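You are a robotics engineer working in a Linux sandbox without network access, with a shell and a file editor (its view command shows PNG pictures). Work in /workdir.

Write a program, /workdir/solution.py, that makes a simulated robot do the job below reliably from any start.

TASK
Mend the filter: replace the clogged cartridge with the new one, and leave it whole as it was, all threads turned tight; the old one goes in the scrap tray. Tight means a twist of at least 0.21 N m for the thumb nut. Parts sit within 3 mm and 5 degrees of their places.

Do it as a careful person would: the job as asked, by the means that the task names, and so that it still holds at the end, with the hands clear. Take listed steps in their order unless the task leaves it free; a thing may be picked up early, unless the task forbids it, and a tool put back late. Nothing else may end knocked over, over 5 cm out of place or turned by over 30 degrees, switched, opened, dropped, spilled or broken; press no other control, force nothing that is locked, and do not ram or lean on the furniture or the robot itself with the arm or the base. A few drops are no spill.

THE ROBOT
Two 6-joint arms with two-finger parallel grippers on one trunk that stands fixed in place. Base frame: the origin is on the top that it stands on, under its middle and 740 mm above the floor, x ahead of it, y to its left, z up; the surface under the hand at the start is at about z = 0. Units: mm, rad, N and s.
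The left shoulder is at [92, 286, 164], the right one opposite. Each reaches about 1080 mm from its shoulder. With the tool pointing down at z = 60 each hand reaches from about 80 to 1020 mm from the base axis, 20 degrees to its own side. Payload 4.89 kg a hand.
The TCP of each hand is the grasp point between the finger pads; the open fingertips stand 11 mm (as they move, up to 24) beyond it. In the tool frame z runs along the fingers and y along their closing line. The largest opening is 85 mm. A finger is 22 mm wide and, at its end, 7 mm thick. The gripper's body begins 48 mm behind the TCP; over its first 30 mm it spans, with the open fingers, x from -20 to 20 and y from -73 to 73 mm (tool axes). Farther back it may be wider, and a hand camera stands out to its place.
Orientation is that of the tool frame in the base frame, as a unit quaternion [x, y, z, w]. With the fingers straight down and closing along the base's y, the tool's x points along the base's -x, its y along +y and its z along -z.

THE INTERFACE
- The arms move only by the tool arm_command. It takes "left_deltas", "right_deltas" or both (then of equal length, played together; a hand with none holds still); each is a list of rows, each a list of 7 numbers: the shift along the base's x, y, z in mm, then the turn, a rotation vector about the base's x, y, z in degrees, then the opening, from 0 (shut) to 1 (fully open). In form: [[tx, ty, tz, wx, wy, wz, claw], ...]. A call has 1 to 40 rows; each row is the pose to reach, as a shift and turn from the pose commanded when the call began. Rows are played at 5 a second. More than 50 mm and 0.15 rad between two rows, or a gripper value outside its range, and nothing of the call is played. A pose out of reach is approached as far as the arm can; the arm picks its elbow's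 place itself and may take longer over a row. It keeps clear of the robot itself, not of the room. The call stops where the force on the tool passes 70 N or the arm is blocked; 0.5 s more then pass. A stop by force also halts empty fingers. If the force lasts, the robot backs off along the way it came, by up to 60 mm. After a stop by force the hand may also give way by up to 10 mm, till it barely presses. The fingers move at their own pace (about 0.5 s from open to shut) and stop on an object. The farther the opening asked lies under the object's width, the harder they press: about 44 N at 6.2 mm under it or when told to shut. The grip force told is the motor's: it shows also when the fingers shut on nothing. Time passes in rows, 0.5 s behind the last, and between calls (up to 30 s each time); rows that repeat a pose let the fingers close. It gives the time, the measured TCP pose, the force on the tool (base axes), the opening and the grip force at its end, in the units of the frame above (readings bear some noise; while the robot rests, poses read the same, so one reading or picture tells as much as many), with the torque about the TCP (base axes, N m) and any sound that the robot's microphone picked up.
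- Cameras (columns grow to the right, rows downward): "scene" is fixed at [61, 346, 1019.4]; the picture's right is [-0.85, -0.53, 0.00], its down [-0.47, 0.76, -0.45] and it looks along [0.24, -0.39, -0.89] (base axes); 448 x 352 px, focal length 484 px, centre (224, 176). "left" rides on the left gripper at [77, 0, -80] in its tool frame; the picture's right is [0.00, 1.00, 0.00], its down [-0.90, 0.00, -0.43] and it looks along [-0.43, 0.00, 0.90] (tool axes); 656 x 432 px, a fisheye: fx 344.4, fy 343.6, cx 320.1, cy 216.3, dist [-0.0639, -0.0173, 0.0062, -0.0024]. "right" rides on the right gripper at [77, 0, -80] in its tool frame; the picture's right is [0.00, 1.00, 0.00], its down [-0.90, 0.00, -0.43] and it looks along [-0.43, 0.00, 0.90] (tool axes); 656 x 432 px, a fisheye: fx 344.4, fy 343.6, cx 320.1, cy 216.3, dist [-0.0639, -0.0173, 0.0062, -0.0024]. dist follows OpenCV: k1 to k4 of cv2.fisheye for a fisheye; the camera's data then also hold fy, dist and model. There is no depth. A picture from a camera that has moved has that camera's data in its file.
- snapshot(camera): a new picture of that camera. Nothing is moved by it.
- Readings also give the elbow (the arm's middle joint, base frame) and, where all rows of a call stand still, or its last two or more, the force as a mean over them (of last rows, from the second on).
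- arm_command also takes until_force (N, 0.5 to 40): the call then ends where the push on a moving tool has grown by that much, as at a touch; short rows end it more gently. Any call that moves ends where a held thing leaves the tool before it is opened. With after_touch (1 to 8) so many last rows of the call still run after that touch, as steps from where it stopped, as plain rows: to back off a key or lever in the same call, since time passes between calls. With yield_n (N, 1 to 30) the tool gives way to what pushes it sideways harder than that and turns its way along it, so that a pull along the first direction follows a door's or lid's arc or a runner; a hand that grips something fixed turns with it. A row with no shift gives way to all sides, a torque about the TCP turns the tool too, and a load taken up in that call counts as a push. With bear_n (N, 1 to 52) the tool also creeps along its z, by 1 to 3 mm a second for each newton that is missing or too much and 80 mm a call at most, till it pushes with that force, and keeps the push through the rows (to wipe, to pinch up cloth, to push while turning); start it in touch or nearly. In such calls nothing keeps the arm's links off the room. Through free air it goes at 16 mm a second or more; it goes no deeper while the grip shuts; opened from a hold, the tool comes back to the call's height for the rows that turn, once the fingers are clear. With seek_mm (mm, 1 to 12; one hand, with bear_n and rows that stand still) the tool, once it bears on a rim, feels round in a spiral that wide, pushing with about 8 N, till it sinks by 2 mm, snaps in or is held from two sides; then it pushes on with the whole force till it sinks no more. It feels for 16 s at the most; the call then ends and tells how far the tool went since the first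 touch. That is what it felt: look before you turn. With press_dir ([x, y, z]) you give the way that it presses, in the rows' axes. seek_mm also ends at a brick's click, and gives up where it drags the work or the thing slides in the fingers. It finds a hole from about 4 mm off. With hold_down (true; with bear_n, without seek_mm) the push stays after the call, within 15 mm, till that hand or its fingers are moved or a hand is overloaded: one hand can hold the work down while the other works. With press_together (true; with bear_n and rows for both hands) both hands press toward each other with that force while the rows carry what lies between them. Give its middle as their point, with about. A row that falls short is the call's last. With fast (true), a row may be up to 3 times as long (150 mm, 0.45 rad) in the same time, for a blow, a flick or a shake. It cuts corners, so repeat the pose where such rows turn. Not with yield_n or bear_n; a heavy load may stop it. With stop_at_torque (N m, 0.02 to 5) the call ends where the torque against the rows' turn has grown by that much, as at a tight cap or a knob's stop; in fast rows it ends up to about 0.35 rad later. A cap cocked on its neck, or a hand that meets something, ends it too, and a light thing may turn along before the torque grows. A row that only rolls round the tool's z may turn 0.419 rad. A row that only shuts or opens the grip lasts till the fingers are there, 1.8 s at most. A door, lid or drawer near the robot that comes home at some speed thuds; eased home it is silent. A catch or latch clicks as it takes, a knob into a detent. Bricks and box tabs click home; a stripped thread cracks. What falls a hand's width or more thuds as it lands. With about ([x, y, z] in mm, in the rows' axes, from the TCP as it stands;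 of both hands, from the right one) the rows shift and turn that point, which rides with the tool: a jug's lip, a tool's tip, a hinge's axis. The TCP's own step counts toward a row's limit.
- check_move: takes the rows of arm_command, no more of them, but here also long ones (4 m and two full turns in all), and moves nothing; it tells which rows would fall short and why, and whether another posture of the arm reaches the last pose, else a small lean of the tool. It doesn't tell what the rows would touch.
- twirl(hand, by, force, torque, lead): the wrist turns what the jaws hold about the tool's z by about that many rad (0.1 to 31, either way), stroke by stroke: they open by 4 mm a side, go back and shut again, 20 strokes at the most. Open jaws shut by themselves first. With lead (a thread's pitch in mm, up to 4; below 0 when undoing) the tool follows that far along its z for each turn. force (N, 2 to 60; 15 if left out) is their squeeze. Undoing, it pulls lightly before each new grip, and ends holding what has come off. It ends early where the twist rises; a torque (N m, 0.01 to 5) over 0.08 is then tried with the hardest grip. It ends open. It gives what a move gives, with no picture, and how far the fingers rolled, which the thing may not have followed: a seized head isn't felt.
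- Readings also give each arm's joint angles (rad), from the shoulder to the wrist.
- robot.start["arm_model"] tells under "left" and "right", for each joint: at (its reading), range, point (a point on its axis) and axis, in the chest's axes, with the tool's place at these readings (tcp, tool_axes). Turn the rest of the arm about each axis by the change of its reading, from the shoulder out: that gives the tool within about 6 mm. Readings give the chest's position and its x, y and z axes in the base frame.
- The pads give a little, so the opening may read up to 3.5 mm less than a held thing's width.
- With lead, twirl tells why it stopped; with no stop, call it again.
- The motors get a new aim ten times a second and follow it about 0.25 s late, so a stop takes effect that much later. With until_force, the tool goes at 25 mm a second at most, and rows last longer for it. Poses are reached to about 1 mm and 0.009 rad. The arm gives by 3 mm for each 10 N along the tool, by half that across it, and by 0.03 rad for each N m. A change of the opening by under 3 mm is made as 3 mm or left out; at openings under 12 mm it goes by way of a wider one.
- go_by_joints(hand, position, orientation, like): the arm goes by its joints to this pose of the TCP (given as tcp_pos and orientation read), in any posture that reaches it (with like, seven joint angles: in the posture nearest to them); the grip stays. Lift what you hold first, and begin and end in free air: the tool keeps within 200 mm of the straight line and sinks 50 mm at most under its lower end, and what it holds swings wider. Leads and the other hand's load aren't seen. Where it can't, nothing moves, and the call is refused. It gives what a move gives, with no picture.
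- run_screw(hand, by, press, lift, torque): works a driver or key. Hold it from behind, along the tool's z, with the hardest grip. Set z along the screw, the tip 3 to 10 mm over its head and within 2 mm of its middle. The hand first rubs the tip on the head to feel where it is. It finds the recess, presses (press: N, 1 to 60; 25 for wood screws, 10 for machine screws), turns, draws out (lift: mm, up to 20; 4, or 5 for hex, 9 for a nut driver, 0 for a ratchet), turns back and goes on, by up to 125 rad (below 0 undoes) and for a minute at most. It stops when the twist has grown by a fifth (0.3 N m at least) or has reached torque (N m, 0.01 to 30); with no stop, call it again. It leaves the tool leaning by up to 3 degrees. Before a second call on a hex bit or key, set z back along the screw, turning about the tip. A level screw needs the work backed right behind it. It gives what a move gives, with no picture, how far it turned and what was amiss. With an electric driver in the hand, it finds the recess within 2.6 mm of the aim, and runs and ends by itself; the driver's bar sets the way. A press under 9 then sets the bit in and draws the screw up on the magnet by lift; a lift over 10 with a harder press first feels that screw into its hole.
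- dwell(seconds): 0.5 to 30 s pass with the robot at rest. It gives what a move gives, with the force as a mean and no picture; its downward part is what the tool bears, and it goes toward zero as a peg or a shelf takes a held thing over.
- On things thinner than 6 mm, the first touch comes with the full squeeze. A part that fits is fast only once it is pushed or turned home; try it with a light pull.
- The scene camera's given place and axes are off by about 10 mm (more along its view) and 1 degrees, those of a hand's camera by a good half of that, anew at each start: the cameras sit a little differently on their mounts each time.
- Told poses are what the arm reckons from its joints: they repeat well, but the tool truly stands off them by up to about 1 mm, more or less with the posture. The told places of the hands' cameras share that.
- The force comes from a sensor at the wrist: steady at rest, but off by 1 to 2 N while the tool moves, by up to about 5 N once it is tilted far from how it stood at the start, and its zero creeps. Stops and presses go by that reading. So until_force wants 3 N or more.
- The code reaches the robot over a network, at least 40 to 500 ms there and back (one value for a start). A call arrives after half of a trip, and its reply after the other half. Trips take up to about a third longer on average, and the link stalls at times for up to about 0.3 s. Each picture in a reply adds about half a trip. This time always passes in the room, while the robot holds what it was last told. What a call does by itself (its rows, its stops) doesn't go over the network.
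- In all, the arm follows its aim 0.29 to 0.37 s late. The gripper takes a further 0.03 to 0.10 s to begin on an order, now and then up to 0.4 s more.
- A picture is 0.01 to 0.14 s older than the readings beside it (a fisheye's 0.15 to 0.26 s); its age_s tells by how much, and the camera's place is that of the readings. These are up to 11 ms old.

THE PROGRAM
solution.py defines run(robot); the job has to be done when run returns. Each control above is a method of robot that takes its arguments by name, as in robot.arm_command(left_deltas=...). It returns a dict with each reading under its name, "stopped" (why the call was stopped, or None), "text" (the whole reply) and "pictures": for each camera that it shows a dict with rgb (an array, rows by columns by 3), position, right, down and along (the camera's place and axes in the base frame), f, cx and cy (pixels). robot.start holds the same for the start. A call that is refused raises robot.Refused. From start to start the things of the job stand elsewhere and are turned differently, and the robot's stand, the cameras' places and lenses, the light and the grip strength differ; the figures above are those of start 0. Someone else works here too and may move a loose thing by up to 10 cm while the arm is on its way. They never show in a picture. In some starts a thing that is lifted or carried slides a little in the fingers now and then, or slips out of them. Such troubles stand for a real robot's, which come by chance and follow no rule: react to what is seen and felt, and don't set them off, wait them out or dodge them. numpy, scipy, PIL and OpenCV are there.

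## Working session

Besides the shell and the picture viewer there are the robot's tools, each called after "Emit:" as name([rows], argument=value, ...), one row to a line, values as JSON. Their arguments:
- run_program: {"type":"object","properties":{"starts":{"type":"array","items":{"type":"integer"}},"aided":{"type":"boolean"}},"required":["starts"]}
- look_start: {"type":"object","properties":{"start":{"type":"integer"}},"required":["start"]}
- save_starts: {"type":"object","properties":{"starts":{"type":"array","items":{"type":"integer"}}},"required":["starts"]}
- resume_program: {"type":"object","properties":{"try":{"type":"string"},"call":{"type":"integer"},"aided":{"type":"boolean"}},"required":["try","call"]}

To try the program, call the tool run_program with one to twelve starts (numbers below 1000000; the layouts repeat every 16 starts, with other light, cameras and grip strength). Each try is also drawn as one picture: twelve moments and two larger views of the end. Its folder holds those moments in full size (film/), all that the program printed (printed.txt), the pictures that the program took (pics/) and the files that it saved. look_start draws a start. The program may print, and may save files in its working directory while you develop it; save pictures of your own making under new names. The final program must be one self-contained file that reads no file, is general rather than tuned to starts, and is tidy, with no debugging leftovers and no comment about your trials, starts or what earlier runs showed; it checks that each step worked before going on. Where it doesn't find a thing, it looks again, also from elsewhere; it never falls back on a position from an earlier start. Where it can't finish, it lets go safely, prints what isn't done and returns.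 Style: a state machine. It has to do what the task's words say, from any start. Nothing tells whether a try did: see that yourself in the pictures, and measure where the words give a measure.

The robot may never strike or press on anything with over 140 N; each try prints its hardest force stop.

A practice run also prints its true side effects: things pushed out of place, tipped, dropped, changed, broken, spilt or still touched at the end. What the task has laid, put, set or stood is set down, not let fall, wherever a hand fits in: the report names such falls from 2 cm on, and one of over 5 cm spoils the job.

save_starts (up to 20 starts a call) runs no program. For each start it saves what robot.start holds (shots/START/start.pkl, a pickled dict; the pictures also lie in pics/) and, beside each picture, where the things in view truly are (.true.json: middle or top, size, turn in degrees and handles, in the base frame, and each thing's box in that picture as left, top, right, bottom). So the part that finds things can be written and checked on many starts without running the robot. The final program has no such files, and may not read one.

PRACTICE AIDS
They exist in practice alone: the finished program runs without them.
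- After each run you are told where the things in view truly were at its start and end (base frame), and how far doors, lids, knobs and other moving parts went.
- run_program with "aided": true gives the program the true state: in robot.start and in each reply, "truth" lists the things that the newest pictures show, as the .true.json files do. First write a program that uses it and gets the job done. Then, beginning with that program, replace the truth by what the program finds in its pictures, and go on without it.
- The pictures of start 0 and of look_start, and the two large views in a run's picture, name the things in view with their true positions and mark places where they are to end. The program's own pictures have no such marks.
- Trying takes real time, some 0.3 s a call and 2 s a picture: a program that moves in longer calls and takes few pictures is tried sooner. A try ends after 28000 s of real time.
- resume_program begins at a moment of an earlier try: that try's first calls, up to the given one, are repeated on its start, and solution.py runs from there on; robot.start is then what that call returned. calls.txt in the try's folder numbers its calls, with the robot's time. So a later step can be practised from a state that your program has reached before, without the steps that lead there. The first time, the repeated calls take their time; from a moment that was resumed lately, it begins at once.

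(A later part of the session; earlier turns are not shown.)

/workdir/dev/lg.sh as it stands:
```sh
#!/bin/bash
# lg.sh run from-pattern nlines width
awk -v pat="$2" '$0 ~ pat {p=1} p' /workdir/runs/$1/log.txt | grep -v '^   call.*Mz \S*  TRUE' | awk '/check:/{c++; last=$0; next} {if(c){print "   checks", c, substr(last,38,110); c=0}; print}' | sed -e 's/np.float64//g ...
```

Emit:
run_program(starts=[0,3,4,9,7,14], aided=true)

```text
start 0: the program ran to its end; ended at 1580 s after 856 calls; force stops 0; side effects: none; picture: runs/022_start0/film.png
truly, at the start (base frame, mm): new cartridge middle [206.0, 170.0, 40.0], turned -67.0 degrees; blue filter bell middle [310.0, 95.0, 98.0], turned -90.0 degrees; yellow yoke middle [310.0, 95.0, 179.0], turned -90.0 degrees; thumb nut middle [310.0, 157.0, 191.0], turned -90.0 degrees; thumb nut middle [310.0, 33.0, 191.0], turned -90.0 degrees; scrap tray top [238.0, -102.0, 4.0], turned -79.0 degrees; filter leaflet middle [621.0, 53.0, 133.0], turned -90.0 degrees
truly, at the end (base frame, mm): new cartridge middle [206.0, 170.0, 40.0], turned -67.0 degrees; red end cap middle [310.0, 95.0, 115.0], turned -90.0 degrees; steel screen middle [179.0, 365.0, 30.0], turned -36.0 degrees; blue filter bell middle [384.0, 316.0, 74.0], turned -180.0 degrees; yellow yoke middle [120.0, 88.0, 6.0], turned -60.0 degrees; thumb nut middle [544.0, 380.0, 7.0], turned -107.0 degrees; thumb nut middle [372.0, -116.0, 7.0], turned -113.0 degrees; clogged cartridge middle [310.0, 95.0, 64.0], turned -90.0 degrees; scrap tray top [238.0, -102.0, 4.0], turned -79.0 degrees; red bottle middle [330.0, -460.0, 64.0], turned -84.0 degrees; scrap tray middle [238.0, -102.0, 15.0], turned -79.0 degrees; green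 bottle middle [335.0, -370.0, 64.0], turned -87.0 degrees; blue bottle middle [235.0, -460.0, 64.0], turned -94.0 degrees; yellow bottle middle [240.0, -370.0, 64.0], turned -99.0 degrees; bottle leaflet middle [579.0, -705.0, 133.0], turned -90.0 degrees; filter leaflet middle [621.0, 53.0, 133.0], turned -90.0 degrees
INJECT screen [384. 336. 254.]
.. screen make_room -> SEARCH
T screen TABLE search the screen is nowhere to be seen [ 370. -130.  380.]
.. screen make_room -> SEARCH
.. screen make_room -> SEARCH
T screen TABLE search the screen is nowhere to be seen [ 370. -130.  380.]
.. screen make_room -> SEARCH
.. screen make_room -> SEARCH
.. screen make_room -> SEARCH
T screen TABLE search the screen is nowhere to be seen [ 370. -130.  380.]
.. screen make_room -> SEARCH
.. bell make_room -> LOCATE
.. screen make_room -> SEARCH
.. screen make_room -> SEARCH
T screen TABLE search the screen is nowhere to be seen [ 370. -129.  380.]
.. screen make_room -> SEARCH
.. screen make_room -> SEARCH
.. screen make_room -> SEARCH
.. screen make_room -> SEARCH
T screen TABLE search the screen is nowhere to be seen [198. 182. 300.]
.. screen make_room -> SEARCH
T screen TABLE search the screen is nowhere to be seen [ 370. -130.  380.]
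.. screen make_room -> SEARCH
.. screen make_room -> SEARCH
.. screen make_room -> SEARCH
.. screen make_room -> SEARCH
.. screen make_room -> SEARCH
T screen TABLE search the screen is nowhere to be seen [199. 181. 300.]
.. screen make_room -> SEARCH
.. screen make_room -> SEARCH
T screen TABLE search the screen is nowhere to be seen [199. 182. 300.]
.. screen make_room -> SEARCH
T screen TABLE search the screen is nowhere to be seen [ 370. -130.  380.]
.. screen make_room -> SEARCH
.. screen make_room -> SEARCH
.. screen make_room -> SEARCH
T screen TABLE search the screen is nowhere to be seen [231. 148. 300.]
Stopped: the screen is nowhere to be seen.
Not done: the screen isn't set aside.
Not done: the end cap isn't set aside.
Not done: the clogged cartridge isn't put in the scrap tray.
Not done: the new cartridge isn't fitted.
Not done: the end cap isn't fitted.
Not done: the screen isn't fitted.
Not done: the bell isn't fitted.
Not done: the yoke isn't fitted.
Not done: the right thumb nut isn't fitted.
Not done: the left thumb nut isn't fitted.
Not done: the right thumb nut isn't turned tight.
Not done: the left thumb nut isn't turned tight.

start 3: the program ran to its end; ended at 1888 s after 971 calls; force stops 0; side effects: filter bell was dropped, not set down; filter screen was dropped, not set down; filter yoke was dropped, not set down; filter nut1 was dropped, not set down; picture: runs/022_start3/film.png
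truly, at the start (base frame, mm): new cartridge middle [223.0, -113.0, 40.0], turned 161.0 degrees; blue filter bell middle [310.0, 95.0, 98.0], turned -90.0 degrees; yellow yoke middle [310.0, 95.0, 179.0], turned -90.0 degrees; thumb nut middle [310.0, 157.0, 191.0], turned -90.0 degrees; thumb nut middle [310.0, 33.0, 191.0], turned -90.0 degrees; scrap tray top [352.0, -100.0, 4.0], turned 6.0 degrees; filter leaflet middle [617.0, -12.0, 133.0], turned -85.0 degrees; scrap tray middle [352.0, -100.0, 15.0], turned 6.0 degrees
truly, at the end (base frame, mm): steel screen middle [313.0, 95.0, 86.0], turned 73.0 degrees; blue filter bell middle [201.0, 104.0, 52.0], turned -79.0 degrees; yellow yoke middle [612.0, 339.0, 6.0], turned -44.0 degrees; thumb nut middle [533.0, 316.0, 7.0], turned -30.0 degrees; thumb nut middle [160.0, 15.0, 7.0], turned -113.0 degrees; clogged cartridge middle [349.0, -99.0, 44.0], turned -90.0 degrees; scrap tray top [352.0, -100.0, 4.0], turned 6.0 degrees; scrap tray middle [352.0, -100.0, 15.0], turned 6.0 degrees; red bottle middle [330.0, -460.0, 64.0], turned -84.0 degrees; green bottle middle [335.0, -370.0, 64.0], turned -87.0 degrees; blue bottle middle [235.0, -460.0, 64.0], turned -94.0 degrees; yellow bottle middle [240.0, -370.0, 64.0], turned -99.0 degrees; bottle leaflet middle [579.0, -705.0, 133.0], turned -90.0 degrees
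INJECT left thumb nut [529. 314. 240.]
INJECT yoke [620. 332. 145.]
INJECT new cartridge [256. -35. 292.]
T new cartridge SEAT put_down stopped in row 28 (left hand): the arm was blocked [ 202. -108.   78.]
INJECT end cap [142. -50. 248.]
.. screen grip -> LOCATE
INJECT screen [401. 253. 254.]
INJECT bell [242.  97. 371.]
T bell SEAT search the bell is nowhere to be seen [190. 102. 111.]
T bell SEAT search the bell is nowhere to be seen [245. 119. 300.]
T bell SEAT search the bell is nowhere to be seen [188. 104. 111.]
T bell SEAT search the bell is nowhere to be seen [188. 104. 111.]
T bell SEAT search the bell is nowhere to be seen [187. 102. 111.]
.. bell grip -> LOCATE
Stopped: no headway with the bell.
Not done: the bell isn't fitted.
Not done: the yoke isn't fitted.
Not done: the right thumb nut isn't fitted.
Not done: the left thumb nut isn't fitted.
Not done: the right thumb nut isn't turned tight.
Not done: the left thumb nut isn't turned tight.
Not done: the clogged cartridge isn't put in the scrap tray.

start 4: the program ran to its end; ended at 1316 s after 569 calls; force stops 0; side effects: none; picture: runs/022_start4/film.png
truly, at the start (base frame, mm): new cartridge middle [240.0, -146.0, 40.0], turned 129.0 degrees; blue filter bell middle [310.0, 95.0, 98.0], turned -90.0 degrees; yellow yoke middle [310.0, 95.0, 179.0], turned -90.0 degrees; thumb nut middle [310.0, 157.0, 191.0], turned -90.0 degrees; thumb nut middle [310.0, 33.0, 191.0], turned -90.0 degrees; scrap tray top [418.0, -125.0, 4.0], turned -100.0 degrees; filter leaflet middle [594.0, 199.0, 133.0], turned -100.0 degrees; scrap tray middle [418.0, -125.0, 15.0], turned -100.0 degrees
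truly, at the end (base frame, mm): blue filter bell middle [310.0, 95.0, 98.0], turned 152.0 degrees; yellow yoke middle [310.0, 95.0, 178.0], turned -90.0 degrees; thumb nut middle [310.0, 157.0, 191.0], turned -139.0 degrees; thumb nut middle [310.0, 33.0, 191.0], turned -144.0 degrees; clogged cartridge middle [417.0, -125.0, 44.0], turned -90.0 degrees; scrap tray top [418.0, -125.0, 4.0], turned -100.0 degrees; red bottle middle [330.0, -460.0, 64.0], turned -84.0 degrees; green bottle middle [335.0, -370.0, 64.0], turned -87.0 degrees; blue bottle middle [235.0, -460.0, 64.0], turned -94.0 degrees; yellow bottle middle [240.0, -370.0, 64.0], turned -99.0 degrees; bottle leaflet middle [579.0, -705.0, 133.0], turned -90.0 degrees; filter leaflet middle [594.0, 199.0, 133.0], turned -100.0 degrees
T left thumb nut TABLE carry SLIP [310. 156. 240.]
INJECT screen [346. 220. 351.]
INJECT new cartridge [ 240. -146.  198.]
T new cartridge SEAT carry SLIP [ 226. -113.  292.]
The filter is mended.

start 9: the program ran to its end; ended at 627 s after 284 calls; force stops 0; side effects: none; picture: runs/022_start9/film.png
truly, at the start (base frame, mm): new cartridge middle [296.0, -117.0, 40.0], turned -44.0 degrees; blue filter bell middle [310.0, 95.0, 98.0], turned -90.0 degrees; yellow yoke middle [310.0, 95.0, 179.0], turned -90.0 degrees; thumb nut middle [310.0, 157.0, 191.0], turned -90.0 degrees; thumb nut middle [310.0, 33.0, 191.0], turned -90.0 degrees; scrap tray top [440.0, -222.0, 4.0], turned -92.0 degrees; filter leaflet middle [548.0, 157.0, 133.0], turned -93.0 degrees; scrap tray middle [440.0, -222.0, 15.0], turned -92.0 degrees
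truly, at the end (base frame, mm): new cartridge middle [293.0, -122.0, 26.0], turned 174.0 degrees; red end cap middle [308.0, -232.0, 11.0], turned 75.0 degrees; steel screen middle [157.0, -76.0, 62.0], turned 150.0 degrees; blue filter bell middle [392.0, 399.0, 74.0], turned -179.0 degrees; yellow yoke middle [132.0, 96.0, 6.0], turned -75.0 degrees; thumb nut middle [356.0, 264.0, 7.0], turned -106.0 degrees; thumb nut middle [365.0, -56.0, 7.0], turned -73.0 degrees; clogged cartridge middle [438.0, -222.0, 44.0], turned 138.0 degrees; scrap tray top [440.0, -222.0, 4.0], turned -92.0 degrees; scrap tray middle [440.0, -222.0, 15.0], turned -92.0 degrees; green bottle middle [335.0, -370.0, 64.0], turned -87.0 degrees; yellow bottle middle [240.0, -370.0, 64.0], turned -99.0 degrees; red bottle middle [330.0, -460.0, 64.0], turned -84.0 degrees; blue bottle middle [235.0, -460.0, 64.0], turned -94.0 degrees; filter leaflet middle [548.0, 157.0, 133.0], turned -93.0 degrees; bottle leaflet middle [579.0, -705.0, 133.0], turned -90.0 degrees
INJECT clogged cartridge [ 440. -222.  198.]
INJECT new cartridge [302. -36. 296.]
T new cartridge SEAT grip stopped in row 4 (left hand): the arm was blocked  [ 296. -120.   90.]
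T new cartridge SEAT grip stopped in row 5 (left hand): the arm was blocked  [ 299. -120.  100.]
T new cartridge SEAT grip stopped in row 4 (left hand): the arm was blocked  [ 296. -120.   89.]
T new cartridge SEAT grip stopped in row 5 (left hand): the arm was blocked  [ 296. -120.   89.]
T new cartridge SEAT grip stopped in row 4 (left hand): the arm was blocked  [ 296. -119.   90.]
T new cartridge SEAT grip stopped in row 5 (left hand): the arm was blocked  [ 295. -120.   88.]
Stopped: stopped in row 5 (left hand): the arm was blocked (forearm on something outside); the commanded pose is now the measured one.
Not done: the new cartridge isn't fitted.
Not done: the end cap isn't fitted.
Not done: the screen isn't fitted.
Not done: the bell isn't fitted.
Not done: the yoke isn't fitted.
Not done: the right thumb nut isn't fitted.
Not done: the left thumb nut isn't fitted.
Not done: the right thumb nut isn't turned tight.
Not done: the left thumb nut isn't turned tight.
Not done: the clogged cartridge isn't put in the scrap tray.

start 7: the program ran to its end; ended at 1312 s after 552 calls; force stops 0; side effects: none; picture: runs/022_start7/film.png
truly, at the start (base frame, mm): new cartridge middle [202.0, -41.0, 40.0], turned 13.0 degrees; blue filter bell middle [310.0, 95.0, 98.0], turned -90.0 degrees; yellow yoke middle [310.0, 95.0, 179.0], turned -90.0 degrees; thumb nut middle [310.0, 157.0, 191.0], turned -90.0 degrees; thumb nut middle [310.0, 33.0, 191.0], turned -90.0 degrees; scrap tray top [347.0, -148.0, 4.0], turned -94.0 degrees; filter leaflet middle [549.0, -71.0, 133.0], turned -89.0 degrees; scrap tray middle [347.0, -148.0, 15.0], turned -94.0 degrees; green bottle middle [335.0, -370.0, 64.0], turned -87.0 degrees
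truly, at the end (base frame, mm): blue filter bell middle [310.0, 95.0, 98.0], turned 157.0 degrees; yellow yoke middle [311.0, 95.0, 178.0], turned -90.0 degrees; thumb nut middle [310.0, 157.0, 191.0], turned -124.0 degrees; thumb nut middle [310.0, 33.0, 191.0], turned -119.0 degrees; clogged cartridge middle [337.0, -147.0, 44.0], turned -90.0 degrees; scrap tray top [347.0, -148.0, 4.0], turned -94.0 degrees; red bottle middle [330.0, -460.0, 64.0], turned -84.0 degrees; green bottle middle [335.0, -370.0, 64.0], turned -87.0 degrees; blue bottle middle [235.0, -460.0, 64.0], turned -94.0 degrees; yellow bottle middle [240.0, -370.0, 64.0], turned -99.0 degrees; filter leaflet middle [549.0, -71.0, 133.0], turned -89.0 degrees; bottle leaflet middle [579.0, -705.0, 133.0], turned -90.0 degrees
T clogged cartridge TRAY carry SLIP [310.  95. 256.]
INJECT bell [419. 164. 372.]
INJECT right thumb nut [ 205. -144.  146.]
T left thumb nut SEAT carry SLIP [148. 101. 240.]
The filter is mended.

start 14: the program ran to its end; ended at 766 s after 415 calls; force stops 0; side effects: filter screen on the floor; picture: runs/022_start14/film.png
truly, at the start (base frame, mm): new cartridge middle [177.0, 188.0, 40.0], turned 142.0 degrees; blue filter bell middle [310.0, 145.0, 98.0], turned -90.0 degrees; yellow yoke middle [310.0, 145.0, 179.0], turned -90.0 degrees; thumb nut middle [310.0, 207.0, 191.0], turned -90.0 degrees; thumb nut middle [310.0, 83.0, 191.0], turned -90.0 degrees; scrap tray top [384.0, -22.0, 4.0], turned -84.0 degrees; green bottle middle [335.0, -320.0, 64.0], turned -87.0 degrees; red bottle middle [330.0, -410.0, 64.0], turned -84.0 degrees; filter leaflet middle [595.0, 111.0, 133.0], turned -92.0 degrees
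truly, at the end (base frame, mm): new cartridge middle [177.0, 188.0, 40.0], turned 142.0 degrees; red end cap middle [310.0, 145.0, 115.0], turned -90.0 degrees; steel screen middle [-705.0, 315.0, -678.0], turned 79.0 degrees; blue filter bell middle [568.0, 435.0, 74.0], turned -180.0 degrees; yellow yoke middle [395.0, 400.0, 6.0], turned 0.0 degrees; thumb nut middle [360.0, 243.0, 7.0], turned 12.0 degrees; thumb nut middle [119.0, 89.0, 7.0], turned -136.0 degrees; clogged cartridge middle [310.0, 145.0, 64.0], turned -90.0 degrees; scrap tray top [384.0, -22.0, 4.0], turned -84.0 degrees; red bottle middle [330.0, -410.0, 64.0], turned -84.0 degrees; scrap tray middle [384.0, -22.0, 15.0], turned -84.0 degrees; green bottle middle [335.0, -320.0, 64.0], turned -87.0 degrees; bottle leaflet middle [579.0, -655.0, 133.0], turned -90.0 degrees; blue bottle middle [235.0, -410.0, 64.0], turned -94.0 degrees; yellow bottle middle [240.0, -320.0, 64.0], turned -99.0 degrees
INJECT left thumb nut [347. 293. 240.]
INJECT screen [229.  -9. 351.]
.. screen make_room -> SEARCH
.. screen make_room -> SEARCH
.. screen make_room -> SEARCH
T screen TABLE search the screen is nowhere to be seen [ 370. -130.  379.]
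.. screen make_room -> SEARCH
.. screen make_room -> SEARCH
.. screen make_room -> SEARCH
.. screen make_room -> SEARCH
T screen TABLE search the screen is nowhere to be seen [ 370. -130.  380.]
.. screen make_room -> SEARCH
.. screen make_room -> SEARCH
.. screen make_room -> SEARCH
.. screen make_room -> SEARCH
.. screen make_room -> SEARCH
T screen TABLE search the screen is nowhere to be seen [ 370. -129.  380.]
.. screen make_room -> SEARCH
.. screen make_room -> SEARCH
.. screen make_room -> SEARCH
.. screen make_room -> SEARCH
.. screen make_room -> SEARCH
T screen TABLE search the screen is nowhere to be seen [ 370. -130.  380.]
.. screen make_room -> SEARCH
.. screen make_room -> SEARCH
.. screen make_room -> SEARCH
.. screen make_room -> SEARCH
Stopped: no headway with the screen.
Not done: the screen isn't set aside.
Not done: the end cap isn't set aside.
Not done: the clogged cartridge isn't put in the scrap tray.
Not done: the new cartridge isn't fitted.
Not done: the end cap isn't fitted.
Not done: the screen isn't fitted.
Not done: the bell isn't fitted.
Not done: the yoke isn't fitted.
Not done: the right thumb nut isn't fitted.
Not done: the left thumb nut isn't fitted.
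Not done: the right thumb nut isn't turned tight.
Not done: the left thumb nut isn't turned tight.
```

```bash
cd /workdir && dev/lg.sh 022_start0 'INJECT' 30 190; echo ======; dev/lg.sh 022_start9 'INJECT new' 34 210; cat dev/t17.py | head -60
```

```text
 INJECT screen Pose(place=([384., 336., 254.]), yaw=(71.74545400979994), pitch=-2.758296860543087, gap=85.0)
 call 148 t 362.8 tcp [384.5, 335.7, 253.9] open 84.9 F [0.8, 1.6, -0.1] Mz 0.0 heard: thud TRUE [217.0, 327.0] z-7.0 tilt 90 yaw 139.0
RECOVER screen/TABLE t=364.4 call=149 aim=[384. 336. 254.] yaw=72 pitch=-3 place=[309.5 95.3 24. ] tip=0.0 turn=60
SEARCH screen/TABLE t=366.0 call=150 aim=[384. 336. 254.] yaw=72 pitch=-3 place=[309.5 95.3 24. ] tip=0.0 turn=60
 spot#153 screen True [653.3 529.6 0. ] tip 90 turn 0 TRUE [179.0, 362.0] z-10.0 tilt 90 yaw -39.0
 spot#156 screen True [697.9 538.1 0. ] tip 90 turn -90 
LOCATE screen/TABLE t=374.7 call=156 aim=[653.3 529.6 300. ] yaw=23 pitch=0 place=[697.9 538.1 0. ] tip=90 turn=-90
MAKE_ROOM screen/TABLE t=374.7 call=156 aim=[653.3 529.6 300. ] yaw=23 pitch=0 place=[697.9 538.1 0. ] tip=90 turn=-90
SEARCH screen/TABLE t=374.7 call=156 aim=[653.3 529.6 300. ] yaw=23 pitch=0 place=[697.9 538.1 0. ] tip=90 turn=-90
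 spot#159 screen True [169.8 350.5 0. ] tip 90 turn -128 TRUE [179.0, 362.0] z-10.0 tilt 90 yaw -39.0
 checks 1 row 5, 6, 7, 8, 9 (row 5: the arm can't take that pose from this posture; short by 5.0 mm and 0.017 rad; no c
 spot#163 screen True [169.7 351.1 0. ] tip 90 turn -129 TRUE [179.0, 362.0] z-10.0 tilt 90 yaw -39.0
 checks 1 row 8, 9, 10, 11, 12 (row 8: the arm can't take that pose from this posture; short by 5.0 mm and 0.052 rad; n
 spot#167 screen False [169.7 351.1 0. ] tip 90 turn -129 TRUE [179.0, 362.0] z-10.0 tilt 90 yaw -39.0
 spot#170 screen False [169.7 351.1 0. ] tip 90 turn -129 TRUE [178.0, 362.0] z-10.0 tilt 90 yaw -39.0
 spot#173 screen True [169.4 351.2 0. ] tip 90 turn -129 TRUE [178.0, 362.0] z-10.0 tilt 90 yaw -39.0
 checks 1 row 4, 5, 6, 7, 8 (row 4: the arm can't take that pose from this posture; short by 5.0 mm and 0.035 rad; no c
 spot#177 screen False [169.4 351.2 0. ] tip 90 turn -129 TRUE [179.0, 362.0] z-10.0 tilt 90 yaw -39.0
 spot#180 screen True [570.7 529.3 0. ] tip 90 turn -1 TRUE [178.0, 362.0] z-10.0 tilt 90 yaw -39.0
 spot#183 screen False [570.7 529.3 0. ] tip 90 turn -1 TRUE [178.0, 362.0] z-10.0 tilt 90 yaw -39.0
 spot#186 screen False [570.7 529.3 0. ] tip 90 turn -1 TRUE [178.0, 362.0] z-10.0 tilt 90 yaw -39.0
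 spot#189 screen True [566.8 240.5 0. ] tip 90 turn 22 TRUE [178.0, 362.0] z-10.0 tilt 90 yaw -39.0
 spot#192 screen False [566.8 240.5 0. ] tip 90 turn 22 TRUE [178.0, 362.0] z-10.0 tilt 90 yaw -39.0
 spot#195 screen True [ 223.4 -467.2 0. ] tip 90 turn 88 
 checks 1 row 6, 7, 8, 9, 10 (row 6: joint 3 at its end (1 is at the shoulder); short by 95.0 mm and 0.105 rad; no clea
 spot#199 screen True [169.6 351.3 0. ] tip 90 turn 231 TRUE [178.0, 362.0] z-10.0 tilt 90 yaw -39.0
 checks 1 row 8, 9, 10, 11, 12 (row 8: the arm can't take that pose from this posture; short by 5.0 mm and 0.052 rad; n
 spot#203 screen True [170.1 350.2 0. ] tip 90 turn 232 TRUE [178.0, 362.0] z-10.0 tilt 90 yaw -39.0
 checks 1 row 9, 10, 11, 12, 13 (row 9: the arm can't take that pose from this posture; short by 4.0 mm and 0.035 rad; 
 spot#207 screen True [ 341.5 -420.6 0. ] tip 90 turn 272 TRUE [178.0, 362.0] z-10.0 tilt 90 yaw -39.0
======
 INJECT new cartridge Pose(place=([301.7, -35.9, 296.2]), yaw=(-95.371341866996), pitch=16.833748085375625, gap=85.0)
 call 228 t 523.3 tcp [301.9, -36.3, 296.8] open 85.3 F [0.6, -0.6, 1.0] Mz -0.02 heard: thud TRUE [293.0, -122.0] z-2.0 tilt 90 yaw 174.0
RECOVER new cartridge/SEAT t=524.9 call=229 aim=[301.7 -35.9 296.2] yaw=-95 pitch=17 place=[ 296.5 -116.8 0. ] tip=0.0 turn=45
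SEARCH new cartridge/SEAT t=526.5 call=230 aim=[301.7 -35.9 296.2] yaw=-95 pitch=17 place=[ 296.5 -116.8 0. ] tip=0.0 turn=45
 spot#233 new cartridge True [ 292.9 -122.5 0. ] tip 90 turn 84 TRUE [293.0, -122.0] z-2.0 tilt 90 yaw 174.0
 spot#236 new cartridge True [ 292.7 -122.4 0. ] tip 90 turn 83 TRUE [293.0, -122.0] z-2.0 tilt 90 yaw 174.0
LOCATE new cartridge/SEAT t=533.1 call=236 aim=[ 292.9 -122.5 300. ] yaw=-54 pitch=0 place=[ 292.7 -122.4 0. ] tip=90 turn=83
 fit#240 90 [ 293.2 -122.5 0. ] h 84 d=[ 0.5 -0.1 0. ] lean 0.0 q 0.66 tint 0.88 TRUE [293.0, -122.0] z-2.0 tilt 90 yaw 174.0
 fit#240 90 [ 293.2 -123. -0.4] h 84 d=[-0.1 -0.4 -0.4] lean 0.5 q 0.69 tint 0.88 TRUE [293.0, -122.0] z-2.0 tilt 90 yaw 174.0
GRIP new cartridge/SEAT t=544.0 call=240 aim=[ 293.2 -117.9 103.9] yaw=-97 pitch=30 place=[ 293.2 -122.5 0. ] tip=90 turn=84
 call 242 t 547.3 tcp [295.6, -120.1, 89.5] open 73.1 F [0.0, -0.9, 0.5] Mz 0.02 the left forearm leant on something, up to 73 N | hardest press of base, trunk or arm so far: 70 N | stops so far: 1 | stopped in
 TROUBLE stopped in row 4 (left hand): the arm was blocked (forearm on something outside); the commanded pose is now the measured one
RECOVER new cartridge/SEAT t=547.3 call=242 aim=[ 295.6 -120.1 89.5] yaw=-96 pitch=31 place=[ 293.2 -122.5 0. ] tip=90 turn=84
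LOCATE new cartridge/SEAT t=551.3 call=244 aim=[ 295.3 -119.2 240.6] yaw=-96 pitch=31 place=[ 293.2 -122.5 0. ] tip=90 turn=84
 fit#248 90 [ 293.1 -122.7 0. ] h 84 d=[-0.2 -0.2 0. ] lean 0.0 q 0.65 tint 0.87 TRUE [293.0, -122.0] z-2.0 tilt 90 yaw 174.0
 fit#248 90 [ 293. -123.1 -0.3] h 84 d=[-0.1 -0.5 -0.3] lean 0.7 q 0.70 tint 0.87 TRUE [293.0, -122.0] z-2.0 tilt 90 yaw 174.0
GRIP new cartridge/SEAT t=559.0 call=248 aim=[ 293.7 -118. 103.9] yaw=-96 pitch=30 place=[ 293.1 -122.7 0. ] tip=90 turn=84
 call 250 t 563.0 tcp [298.8, -120.4, 100.3] open 73.1 F [-0.3, -1.3, 0.5] Mz 0.02 the left forearm leant on something, up to 72 N | hardest press of base, trunk or arm so far: 70 N | stops so far: 2 | stopped 
 TROUBLE stopped in row 5 (left hand): the arm was blocked (forearm on something outside); the commanded pose is now the measured one
RECOVER new cartridge/SEAT t=563.0 call=250 aim=[ 298.8 -120.4 100.3] yaw=-96 pitch=31 place=[ 293.1 -122.7 0. ] tip=90 turn=84
LOCATE new cartridge/SEAT t=567.2 call=252 aim=[ 298.6 -120.5 240.7] yaw=-96 pitch=31 place=[ 293.1 -122.7 0. ] tip=90 turn=84
 fit#256 90 [ 293.2 -122.9 0. ] h 84 d=[ 0.2 -0.2 0. ] lean 0.0 q 0.63 tint 0.87 TRUE [293.0, -122.0] z-2.0 tilt 90 yaw 174.0
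 fit#256 90 [ 293.2 -123.3 -0.3] h 84 d=[-0.1 -0.4 -0.3] lean 0.6 q 0.65 tint 0.87 TRUE [293.0, -122.0] z-2.0 tilt 90 yaw 174.0
GRIP new cartridge/SEAT t=574.9 call=256 aim=[ 293.6 -118.2 103.9] yaw=-96 pitch=30 place=[ 293.2 -122.9 0. ] tip=90 turn=84
 call 258 t 578.1 tcp [296.0, -119.6, 89.2] open 73.1 F [-0.3, -1.2, 0.6] Mz 0.03 the left forearm leant on something, up to 71 N | hardest press of base, trunk or arm so far: 70 N | stops so far: 3 | stopped i
 TROUBLE stopped in row 4 (left hand): the arm was blocked (forearm on something outside); the commanded pose is now the measured one
RECOVER new cartridge/SEAT t=578.1 call=258 aim=[ 296. -119.6 89.2] yaw=-96 pitch=31 place=[ 293.2 -122.9 0. ] tip=90 turn=84
LOCATE new cartridge/SEAT t=582.1 call=260 aim=[ 295.6 -119.5 240.4] yaw=-96 pitch=31 place=[ 293.2 -122.9 0. ] tip=90 turn=84
 fit#264 90 [ 293.1 -122.8 0. ] h 85 d=[-0.1 0.2 0. ] lean 0.0 q 0.64 tint 0.87 TRUE [293.0, -122.0] z-2.0 tilt 90 yaw 174.0
 fit#264 90 [ 293. -123.1 -0. ] h 84 d=[-0.1 -0.3 -0. ] lean 0.6 q 0.68 tint 0.86 TRUE [293.0, -122.0] z-2.0 tilt 90 yaw 174.0
GRIP new cartridge/SEAT t=589.8 call=264 aim=[ 293.7 -118.4 103.9] yaw=-96 pitch=30 place=[ 293.1 -122.8 0. ] tip=90 turn=85
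 call 266 t 593.1 tcp [295.7, -120.1, 88.6] open 73.1 F [-0.1, -0.7, 0.7] Mz 0.01 the left forearm leant on something, up to 74 N | hardest press of base, trunk or arm so far: 71 N | stops so far: 4 | stopped i
 TROUBLE stopped in row 5 (left hand): the arm was blocked (forearm on something outside); the commanded pose is now the measured one
RECOVER new cartridge/SEAT t=593.1 call=266 aim=[ 295.7 -120.1 88.6] yaw=-95 pitch=30 place=[ 293.1 -122.8 0. ] tip=90 turn=85
from core import *
import os
M = pickle.load(open('mounts.pkl', 'rb')); ims = []; STAT = []
np.random.seed(1)
class Rb:
    Refused = KeyError
    def __init__(s, st): s.start = st
def setup(s):
    st = pickle.load(open(f'/workdir/shots/{int(s.split("start")[1])}/start.pkl', 'rb'))
    job = Job(Rb(st)); cam = job.camera; cam.mount = M[s][0][:6]
    job.hand.reaches = lambda *p: 222 < apart(p[-1].wrist, job.hand.base) < 800
    whole = job.filter = Sighting(FILTER, M[s][1], M[s][2], 1, 1, 1, None); job.frame = whole.place + FRAME.cloud @ whole.axes.T
    for t in (*job.parts, job.new): t.seat = whole.place + whole.axes @ t.seat
    for t in job.parts: t.move_to(t.seat, t.turn if t.kind.round else heading(whole.axes))
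    f = f'/tmp/t17_{s}.pkl'
    if not os.path.exists(f):
        job.views = [load(f, cam) for f in ffiles(s, 'survey')] + [load(f, cam) for f in ffiles(s, 'calib')][-4:]
        for v in job.views: job.table.carve(v)
        job.table.find_edges(); job.table.explain(job.frame); job.take_stock()
        pickle.dump((job.table.__dict__, job.new.place, job.tray.place, job.tray.turn), open(f, 'wb'))
    job.table.__dict__, job.new.place, job.tray.place, job.tray.turn = pickle.load(open(f, 'rb'))
    return job
for s in STARTS:
    job = setup(s); whole = job.filter; out = []; BAD = []; GOOD = []
    while job.steps[0][1] is not Goal.SEAT:
        t, g = job.steps[0]; P = job.planner(); h = P.grasp(t)
        t.hold, t.turn = h; h = t.hold
        L = (job.parking(t) if hasattr(job, 'parking') else P.parking(t, t.seat)) if g is Goal.TABLE else P.landing(t, job.tray.place + 4 * UP, t.turn)
        if not L: out.append('NOLAND ' + t.name); break
        t.place, t.turn = L
        job.steps.pop(0)
    H = job.table.heights(np.vstack([job.frame] + [x.cloud() for x in job.things]))
    u = [t for t in job.things if t.name == 'screen'][0]; job.steps = [(u, Goal.SEAT)]; job.new.place = job.new.seat
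    PP = job.planner(); free = job.table.distance_to((PP.heights > 1)); keep = u.place; n = 0
    for a in np.arange(0, 360, 30) + np.random.uniform(0, 30):
        u.tip, u.turn = 90, a + np.random.uniform(-25, 25)
        for r in np.arange(np.random.uniform(80, 140), 20, -8):
            u.place = keep + r * np.array([np.cos(np.radians(a)), np.sin(np.radians(a)), 0])
            if free[job.table.index(u.cloud())].min() > 2: break
        hh = PP.grasp(u)
        low = not hh and any(o.place[2] < 10 and o is not job.tray and apart(o.cloud(), u.place).min() < 80 for o in job.others(u))
        off = u.place[1] > job.table.Y[(~job.table.beyond).any(0)].max() + 16
        ok = bool(hh) and not off
        STAT.append('ok' if ok else 'off' if off else 'room' if low else 'bad'); (GOOD if ok else BAD).append(u.place); n += ok
    print(s[4:], n, keep[:2], *out, end='; ')
    im = cv2.applyColorMap((H / 270 * 255).astype(np.uint8), cv2.COLORMAP_JET); im[H == 0] = 255; im[job.table.beyond] = 160
    for B, c in ((BAD, (255, 0, 255)), (GOOD, (0, 160, 0))):
        for b in B: cv2.circle(im, tuple(int(i) for i in job.table.index(b)[::-1]), 2, c, -1)
    im = cv2.resize(im[::-1, ::-1], None, fx=1.3, fy=1.3, interpolation=cv2.INTER_NEAREST); cv2.putText(im, s, (3, 14), 0, .5, (255, 255, 255), 1); ims.append(im)
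sheet('/workdir/pics/v.png', ims, 4, size=(364,262))
import collections; print(collections.Counter(STAT))
```

View /workdir/runs/022_start0/film.png

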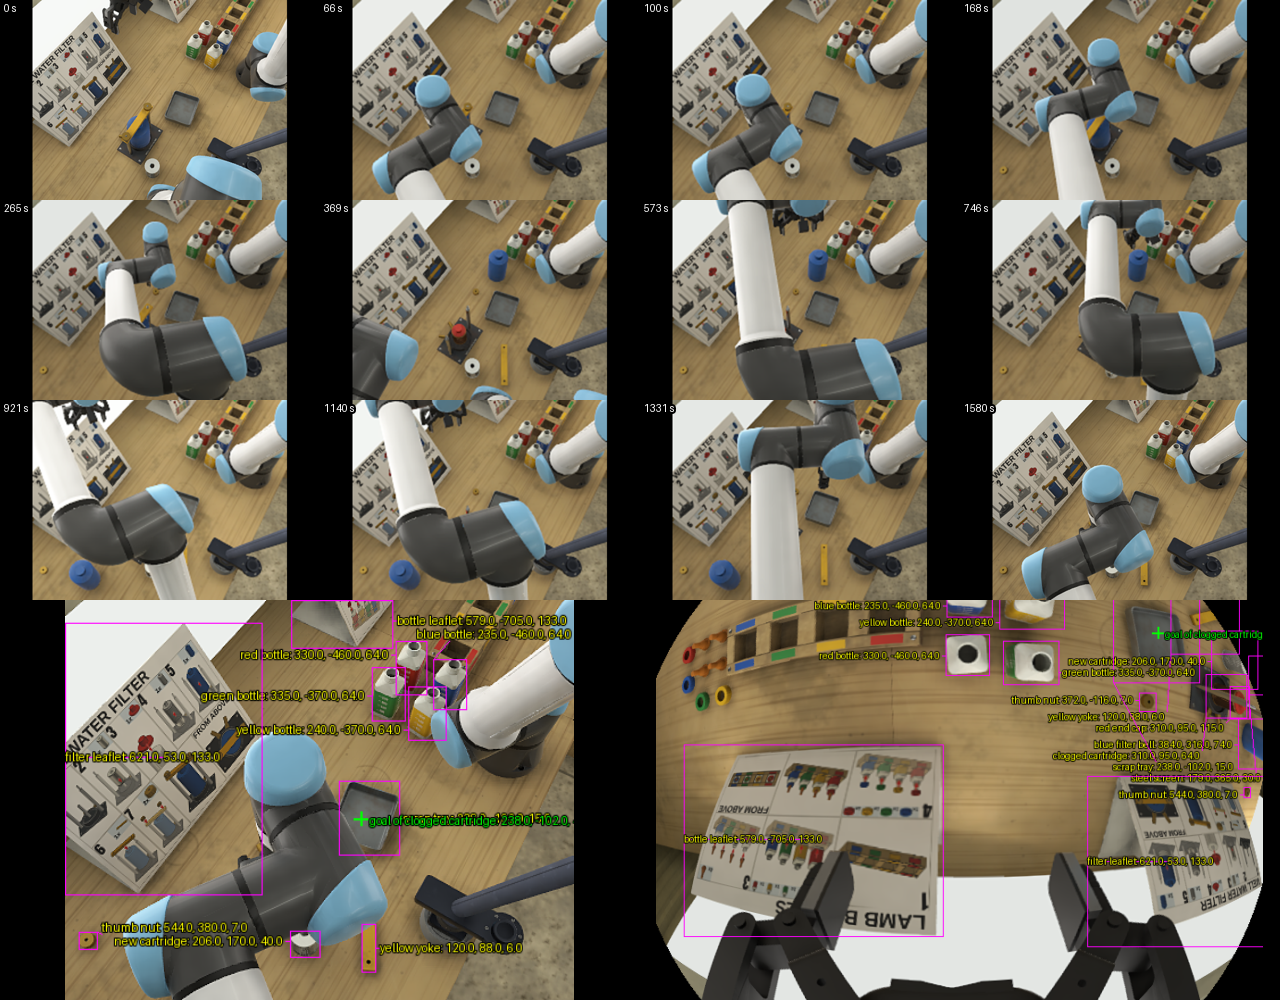

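```bash
cd /workdir && dev/lg.sh 022_start3 'INJECT bell' 26 190; echo; dev/lg.sh 022_start3 'INJECT new' 30 230 | grep -E 'leant|landing|PUT_DOWN'; dev/lg.sh 022_start14 'INJECT screen' 8 150
```

```text
 INJECT bell Pose(place=([242.3, 97.2, 371.3]), yaw=(-1.4558339408790388), pitch=13.280514340268198, gap=85.0)
RECOVER bell/SEAT t=824.7 call=416 aim=[242.3 97.2 371.3] yaw=-1 pitch=13 place=[148.1 99.4 0. ] tip=0.0 turn=0
SEARCH bell/SEAT t=826.2 call=417 aim=[242.3 97.2 371.3] yaw=-1 pitch=13 place=[148.1 99.4 0. ] tip=0.0 turn=0
 spot#420 bell False [148.1 99.4 0. ] tip 0.0 turn 0 TRUE [201.0, 104.0] z-22.0 tilt 107 yaw -79.0
 spot#423 bell True [170. 108. 0.] tip 90 turn 177 TRUE [201.0, 104.0] z-22.0 tilt 107 yaw -79.0
 spot#426 bell True [249.9 98.8 0. ] tip 90 turn 355 TRUE [201.0, 104.0] z-22.0 tilt 107 yaw -79.0
LOCATE bell/SEAT t=841.8 call=426 aim=[170. 108. 300.] yaw=-47 pitch=0 place=[249.9 98.8 0. ] tip=90 turn=355
 fit#430 90 [249.7 98.9 0. ] h -6 d=[-0.3 0.1 0. ] lean 0.0 q 0.12 tint 0.65 TRUE [201.0, 104.0] z-22.0 tilt 107 yaw -79.0
 fit#430 90 [249.6 98.4 0.7] h -6 d=[-0.1 -0.5 0.7] lean 0.0 q 0.12 tint 0.65 TRUE [201.0, 104.0] z-22.0 tilt 107 yaw -79.0
SEARCH bell/SEAT t=852.8 call=430 aim=[185.1 104.5 110.7] yaw=-5 pitch=-25 place=[249.9 98.8 0. ] tip=90 turn=355
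 spot#434 bell True [166.3 106.5 0. ] tip 90 turn 176 TRUE [201.0, 104.0] z-22.0 tilt 107 yaw -79.0
 spot#437 bell False [166.3 106.5 0. ] tip 90 turn 176 TRUE [201.0, 104.0] z-22.0 tilt 107 yaw -79.0
 spot#440 bell True [221.2 174.6 0. ] tip 90 turn 84 TRUE [201.0, 104.0] z-22.0 tilt 107 yaw -79.0
 spot#443 bell False [221.2 174.6 0. ] tip 90 turn 84 TRUE [201.0, 104.0] z-22.0 tilt 107 yaw -79.0
 spot#446 bell False [221.2 174.6 0. ] tip 90 turn 84 TRUE [201.0, 104.0] z-22.0 tilt 107 yaw -79.0
 spot#449 bell True [256.5 91.7 0. ] tip 90 turn -9 TRUE [201.0, 104.0] z-22.0 tilt 107 yaw -79.0
 spot#452 bell False [256.5 91.7 0. ] tip 90 turn -9 TRUE [201.0, 104.0] z-22.0 tilt 107 yaw -79.0
 spot#455 bell False [256.5 91.7 0. ] tip 90 turn -9 TRUE [201.0, 104.0] z-22.0 tilt 107 yaw -79.0
 spot#458 bell False [256.5 91.7 0. ] tip 90 turn -9 TRUE [201.0, 104.0] z-22.0 tilt 107 yaw -79.0
 spot#461 bell True [160.2 106.8 0. ] tip 90 turn 169 TRUE [201.0, 104.0] z-22.0 tilt 107 yaw -79.0
 spot#464 bell False [160.2 106.8 0. ] tip 90 turn 169 TRUE [201.0, 104.0] z-22.0 tilt 107 yaw -79.0
 spot#467 bell True [249.9 102.1 0. ] tip 90 turn -3 TRUE [201.0, 104.0] z-22.0 tilt 107 yaw -79.0
 spot#470 bell False [249.9 102.1 0. ] tip 90 turn -3 TRUE [201.0, 104.0] z-22.0 tilt 107 yaw -79.0
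 spot#473 bell False [249.9 102.1 0. ] tip 90 turn -3 TRUE [201.0, 104.0] z-22.0 tilt 107 yaw -79.0
 spot#476 bell True [223.4 79.7 0. ] tip 90 turn -25 TRUE [201.0, 104.0] z-22.0 tilt 107 yaw -79.0
 spot#479 bell False [223.4 79.7 0. ] tip 90 turn -25 TRUE [201.0, 104.0] z-22.0 tilt 107 yaw -79.0

 landing (([ 204., -116., 0.]), (-90.0)) regrip True -> PUT_DOWN
PUT_DOWN new cartridge/SEAT t=503.5 call=246 aim=[ 204. -110.2 270.6] yaw=-90 pitch=40 place=[214.4 -9. 0. ] tip=0 turn=-33
 call 248 t 514.7 tcp [202.1, -107.8, 78.4] open 51.6 F [0.4, 0.5, -1.9] Mz -0.05 the left forearm leant on something, up to 68 N | hardest press of base, trunk or arm so far: 64 N | stops so far: 1 | stopped in row 28 (left hand)
 landing (([420., 220., 0.]), (90.0)) regrip True -> PUT_DOWN
PUT_DOWN new cartridge/SEAT t=527.9 call=261 aim=[420. 215.5 268.7] yaw=90 pitch=40 place=[214.4 -9. 0. ] tip=0 turn=-33
 INJECT screen Pose(place=([228.6, -9.1, 351.2]), yaw=(-121.27717627412666), pitch=-9.12591152102245, gap=85.0)
 call 152 t 353.6 tcp [228.6, -9.1, 351.0] open 85.0 F [-0.8, 0.3, 0.2] Mz -0.01 heard: thud TRUE [-13.0, 135.0] z-11.0 tilt 90 yaw -29.0
 call 153 t 355.1 tcp [228.6, -9.1, 351.0] open 85.0 F [-0.5, -0.1, 0.4] Mz 0.0 heard: thud TRUE [-488.0, 248.0] z-626.0 tilt 115 yaw 56.0
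RECOVER screen/TABLE t=355.1 call=153 aim=[228.6 -9.1 351.2] yaw=-121 pitch=-9 place=[310.3 145.2 24. ] tip=0.0 turn=60
 call 154 t 356.8 tcp [228.6, -9.1, 351.0] open 44.1 F [-0.3, 0.0, 0.3] Mz 0.0 heard: thud TRUE [-703.0, 317.0] z-740.0 tilt 3 yaw 79.0
SEARCH screen/TABLE t=356.8 call=154 aim=[228.6 -9.1 351.2] yaw=-121 pitch=-9 place=[310.3 145.2 24. ] tip=0.0 turn=60
 spot#157 screen True [ 359.9 -378.4 0. ] tip 90 turn -68 TRUE [-705.0, 315.0] z-740.0 tilt 0 yaw 79.0
 checks 1 row 6, 7, 8, 9, 10 (row 6: joint 3 at its end (1 is at the shoulder); short by 17.0 mm and 0.0 rad; no clear 
```

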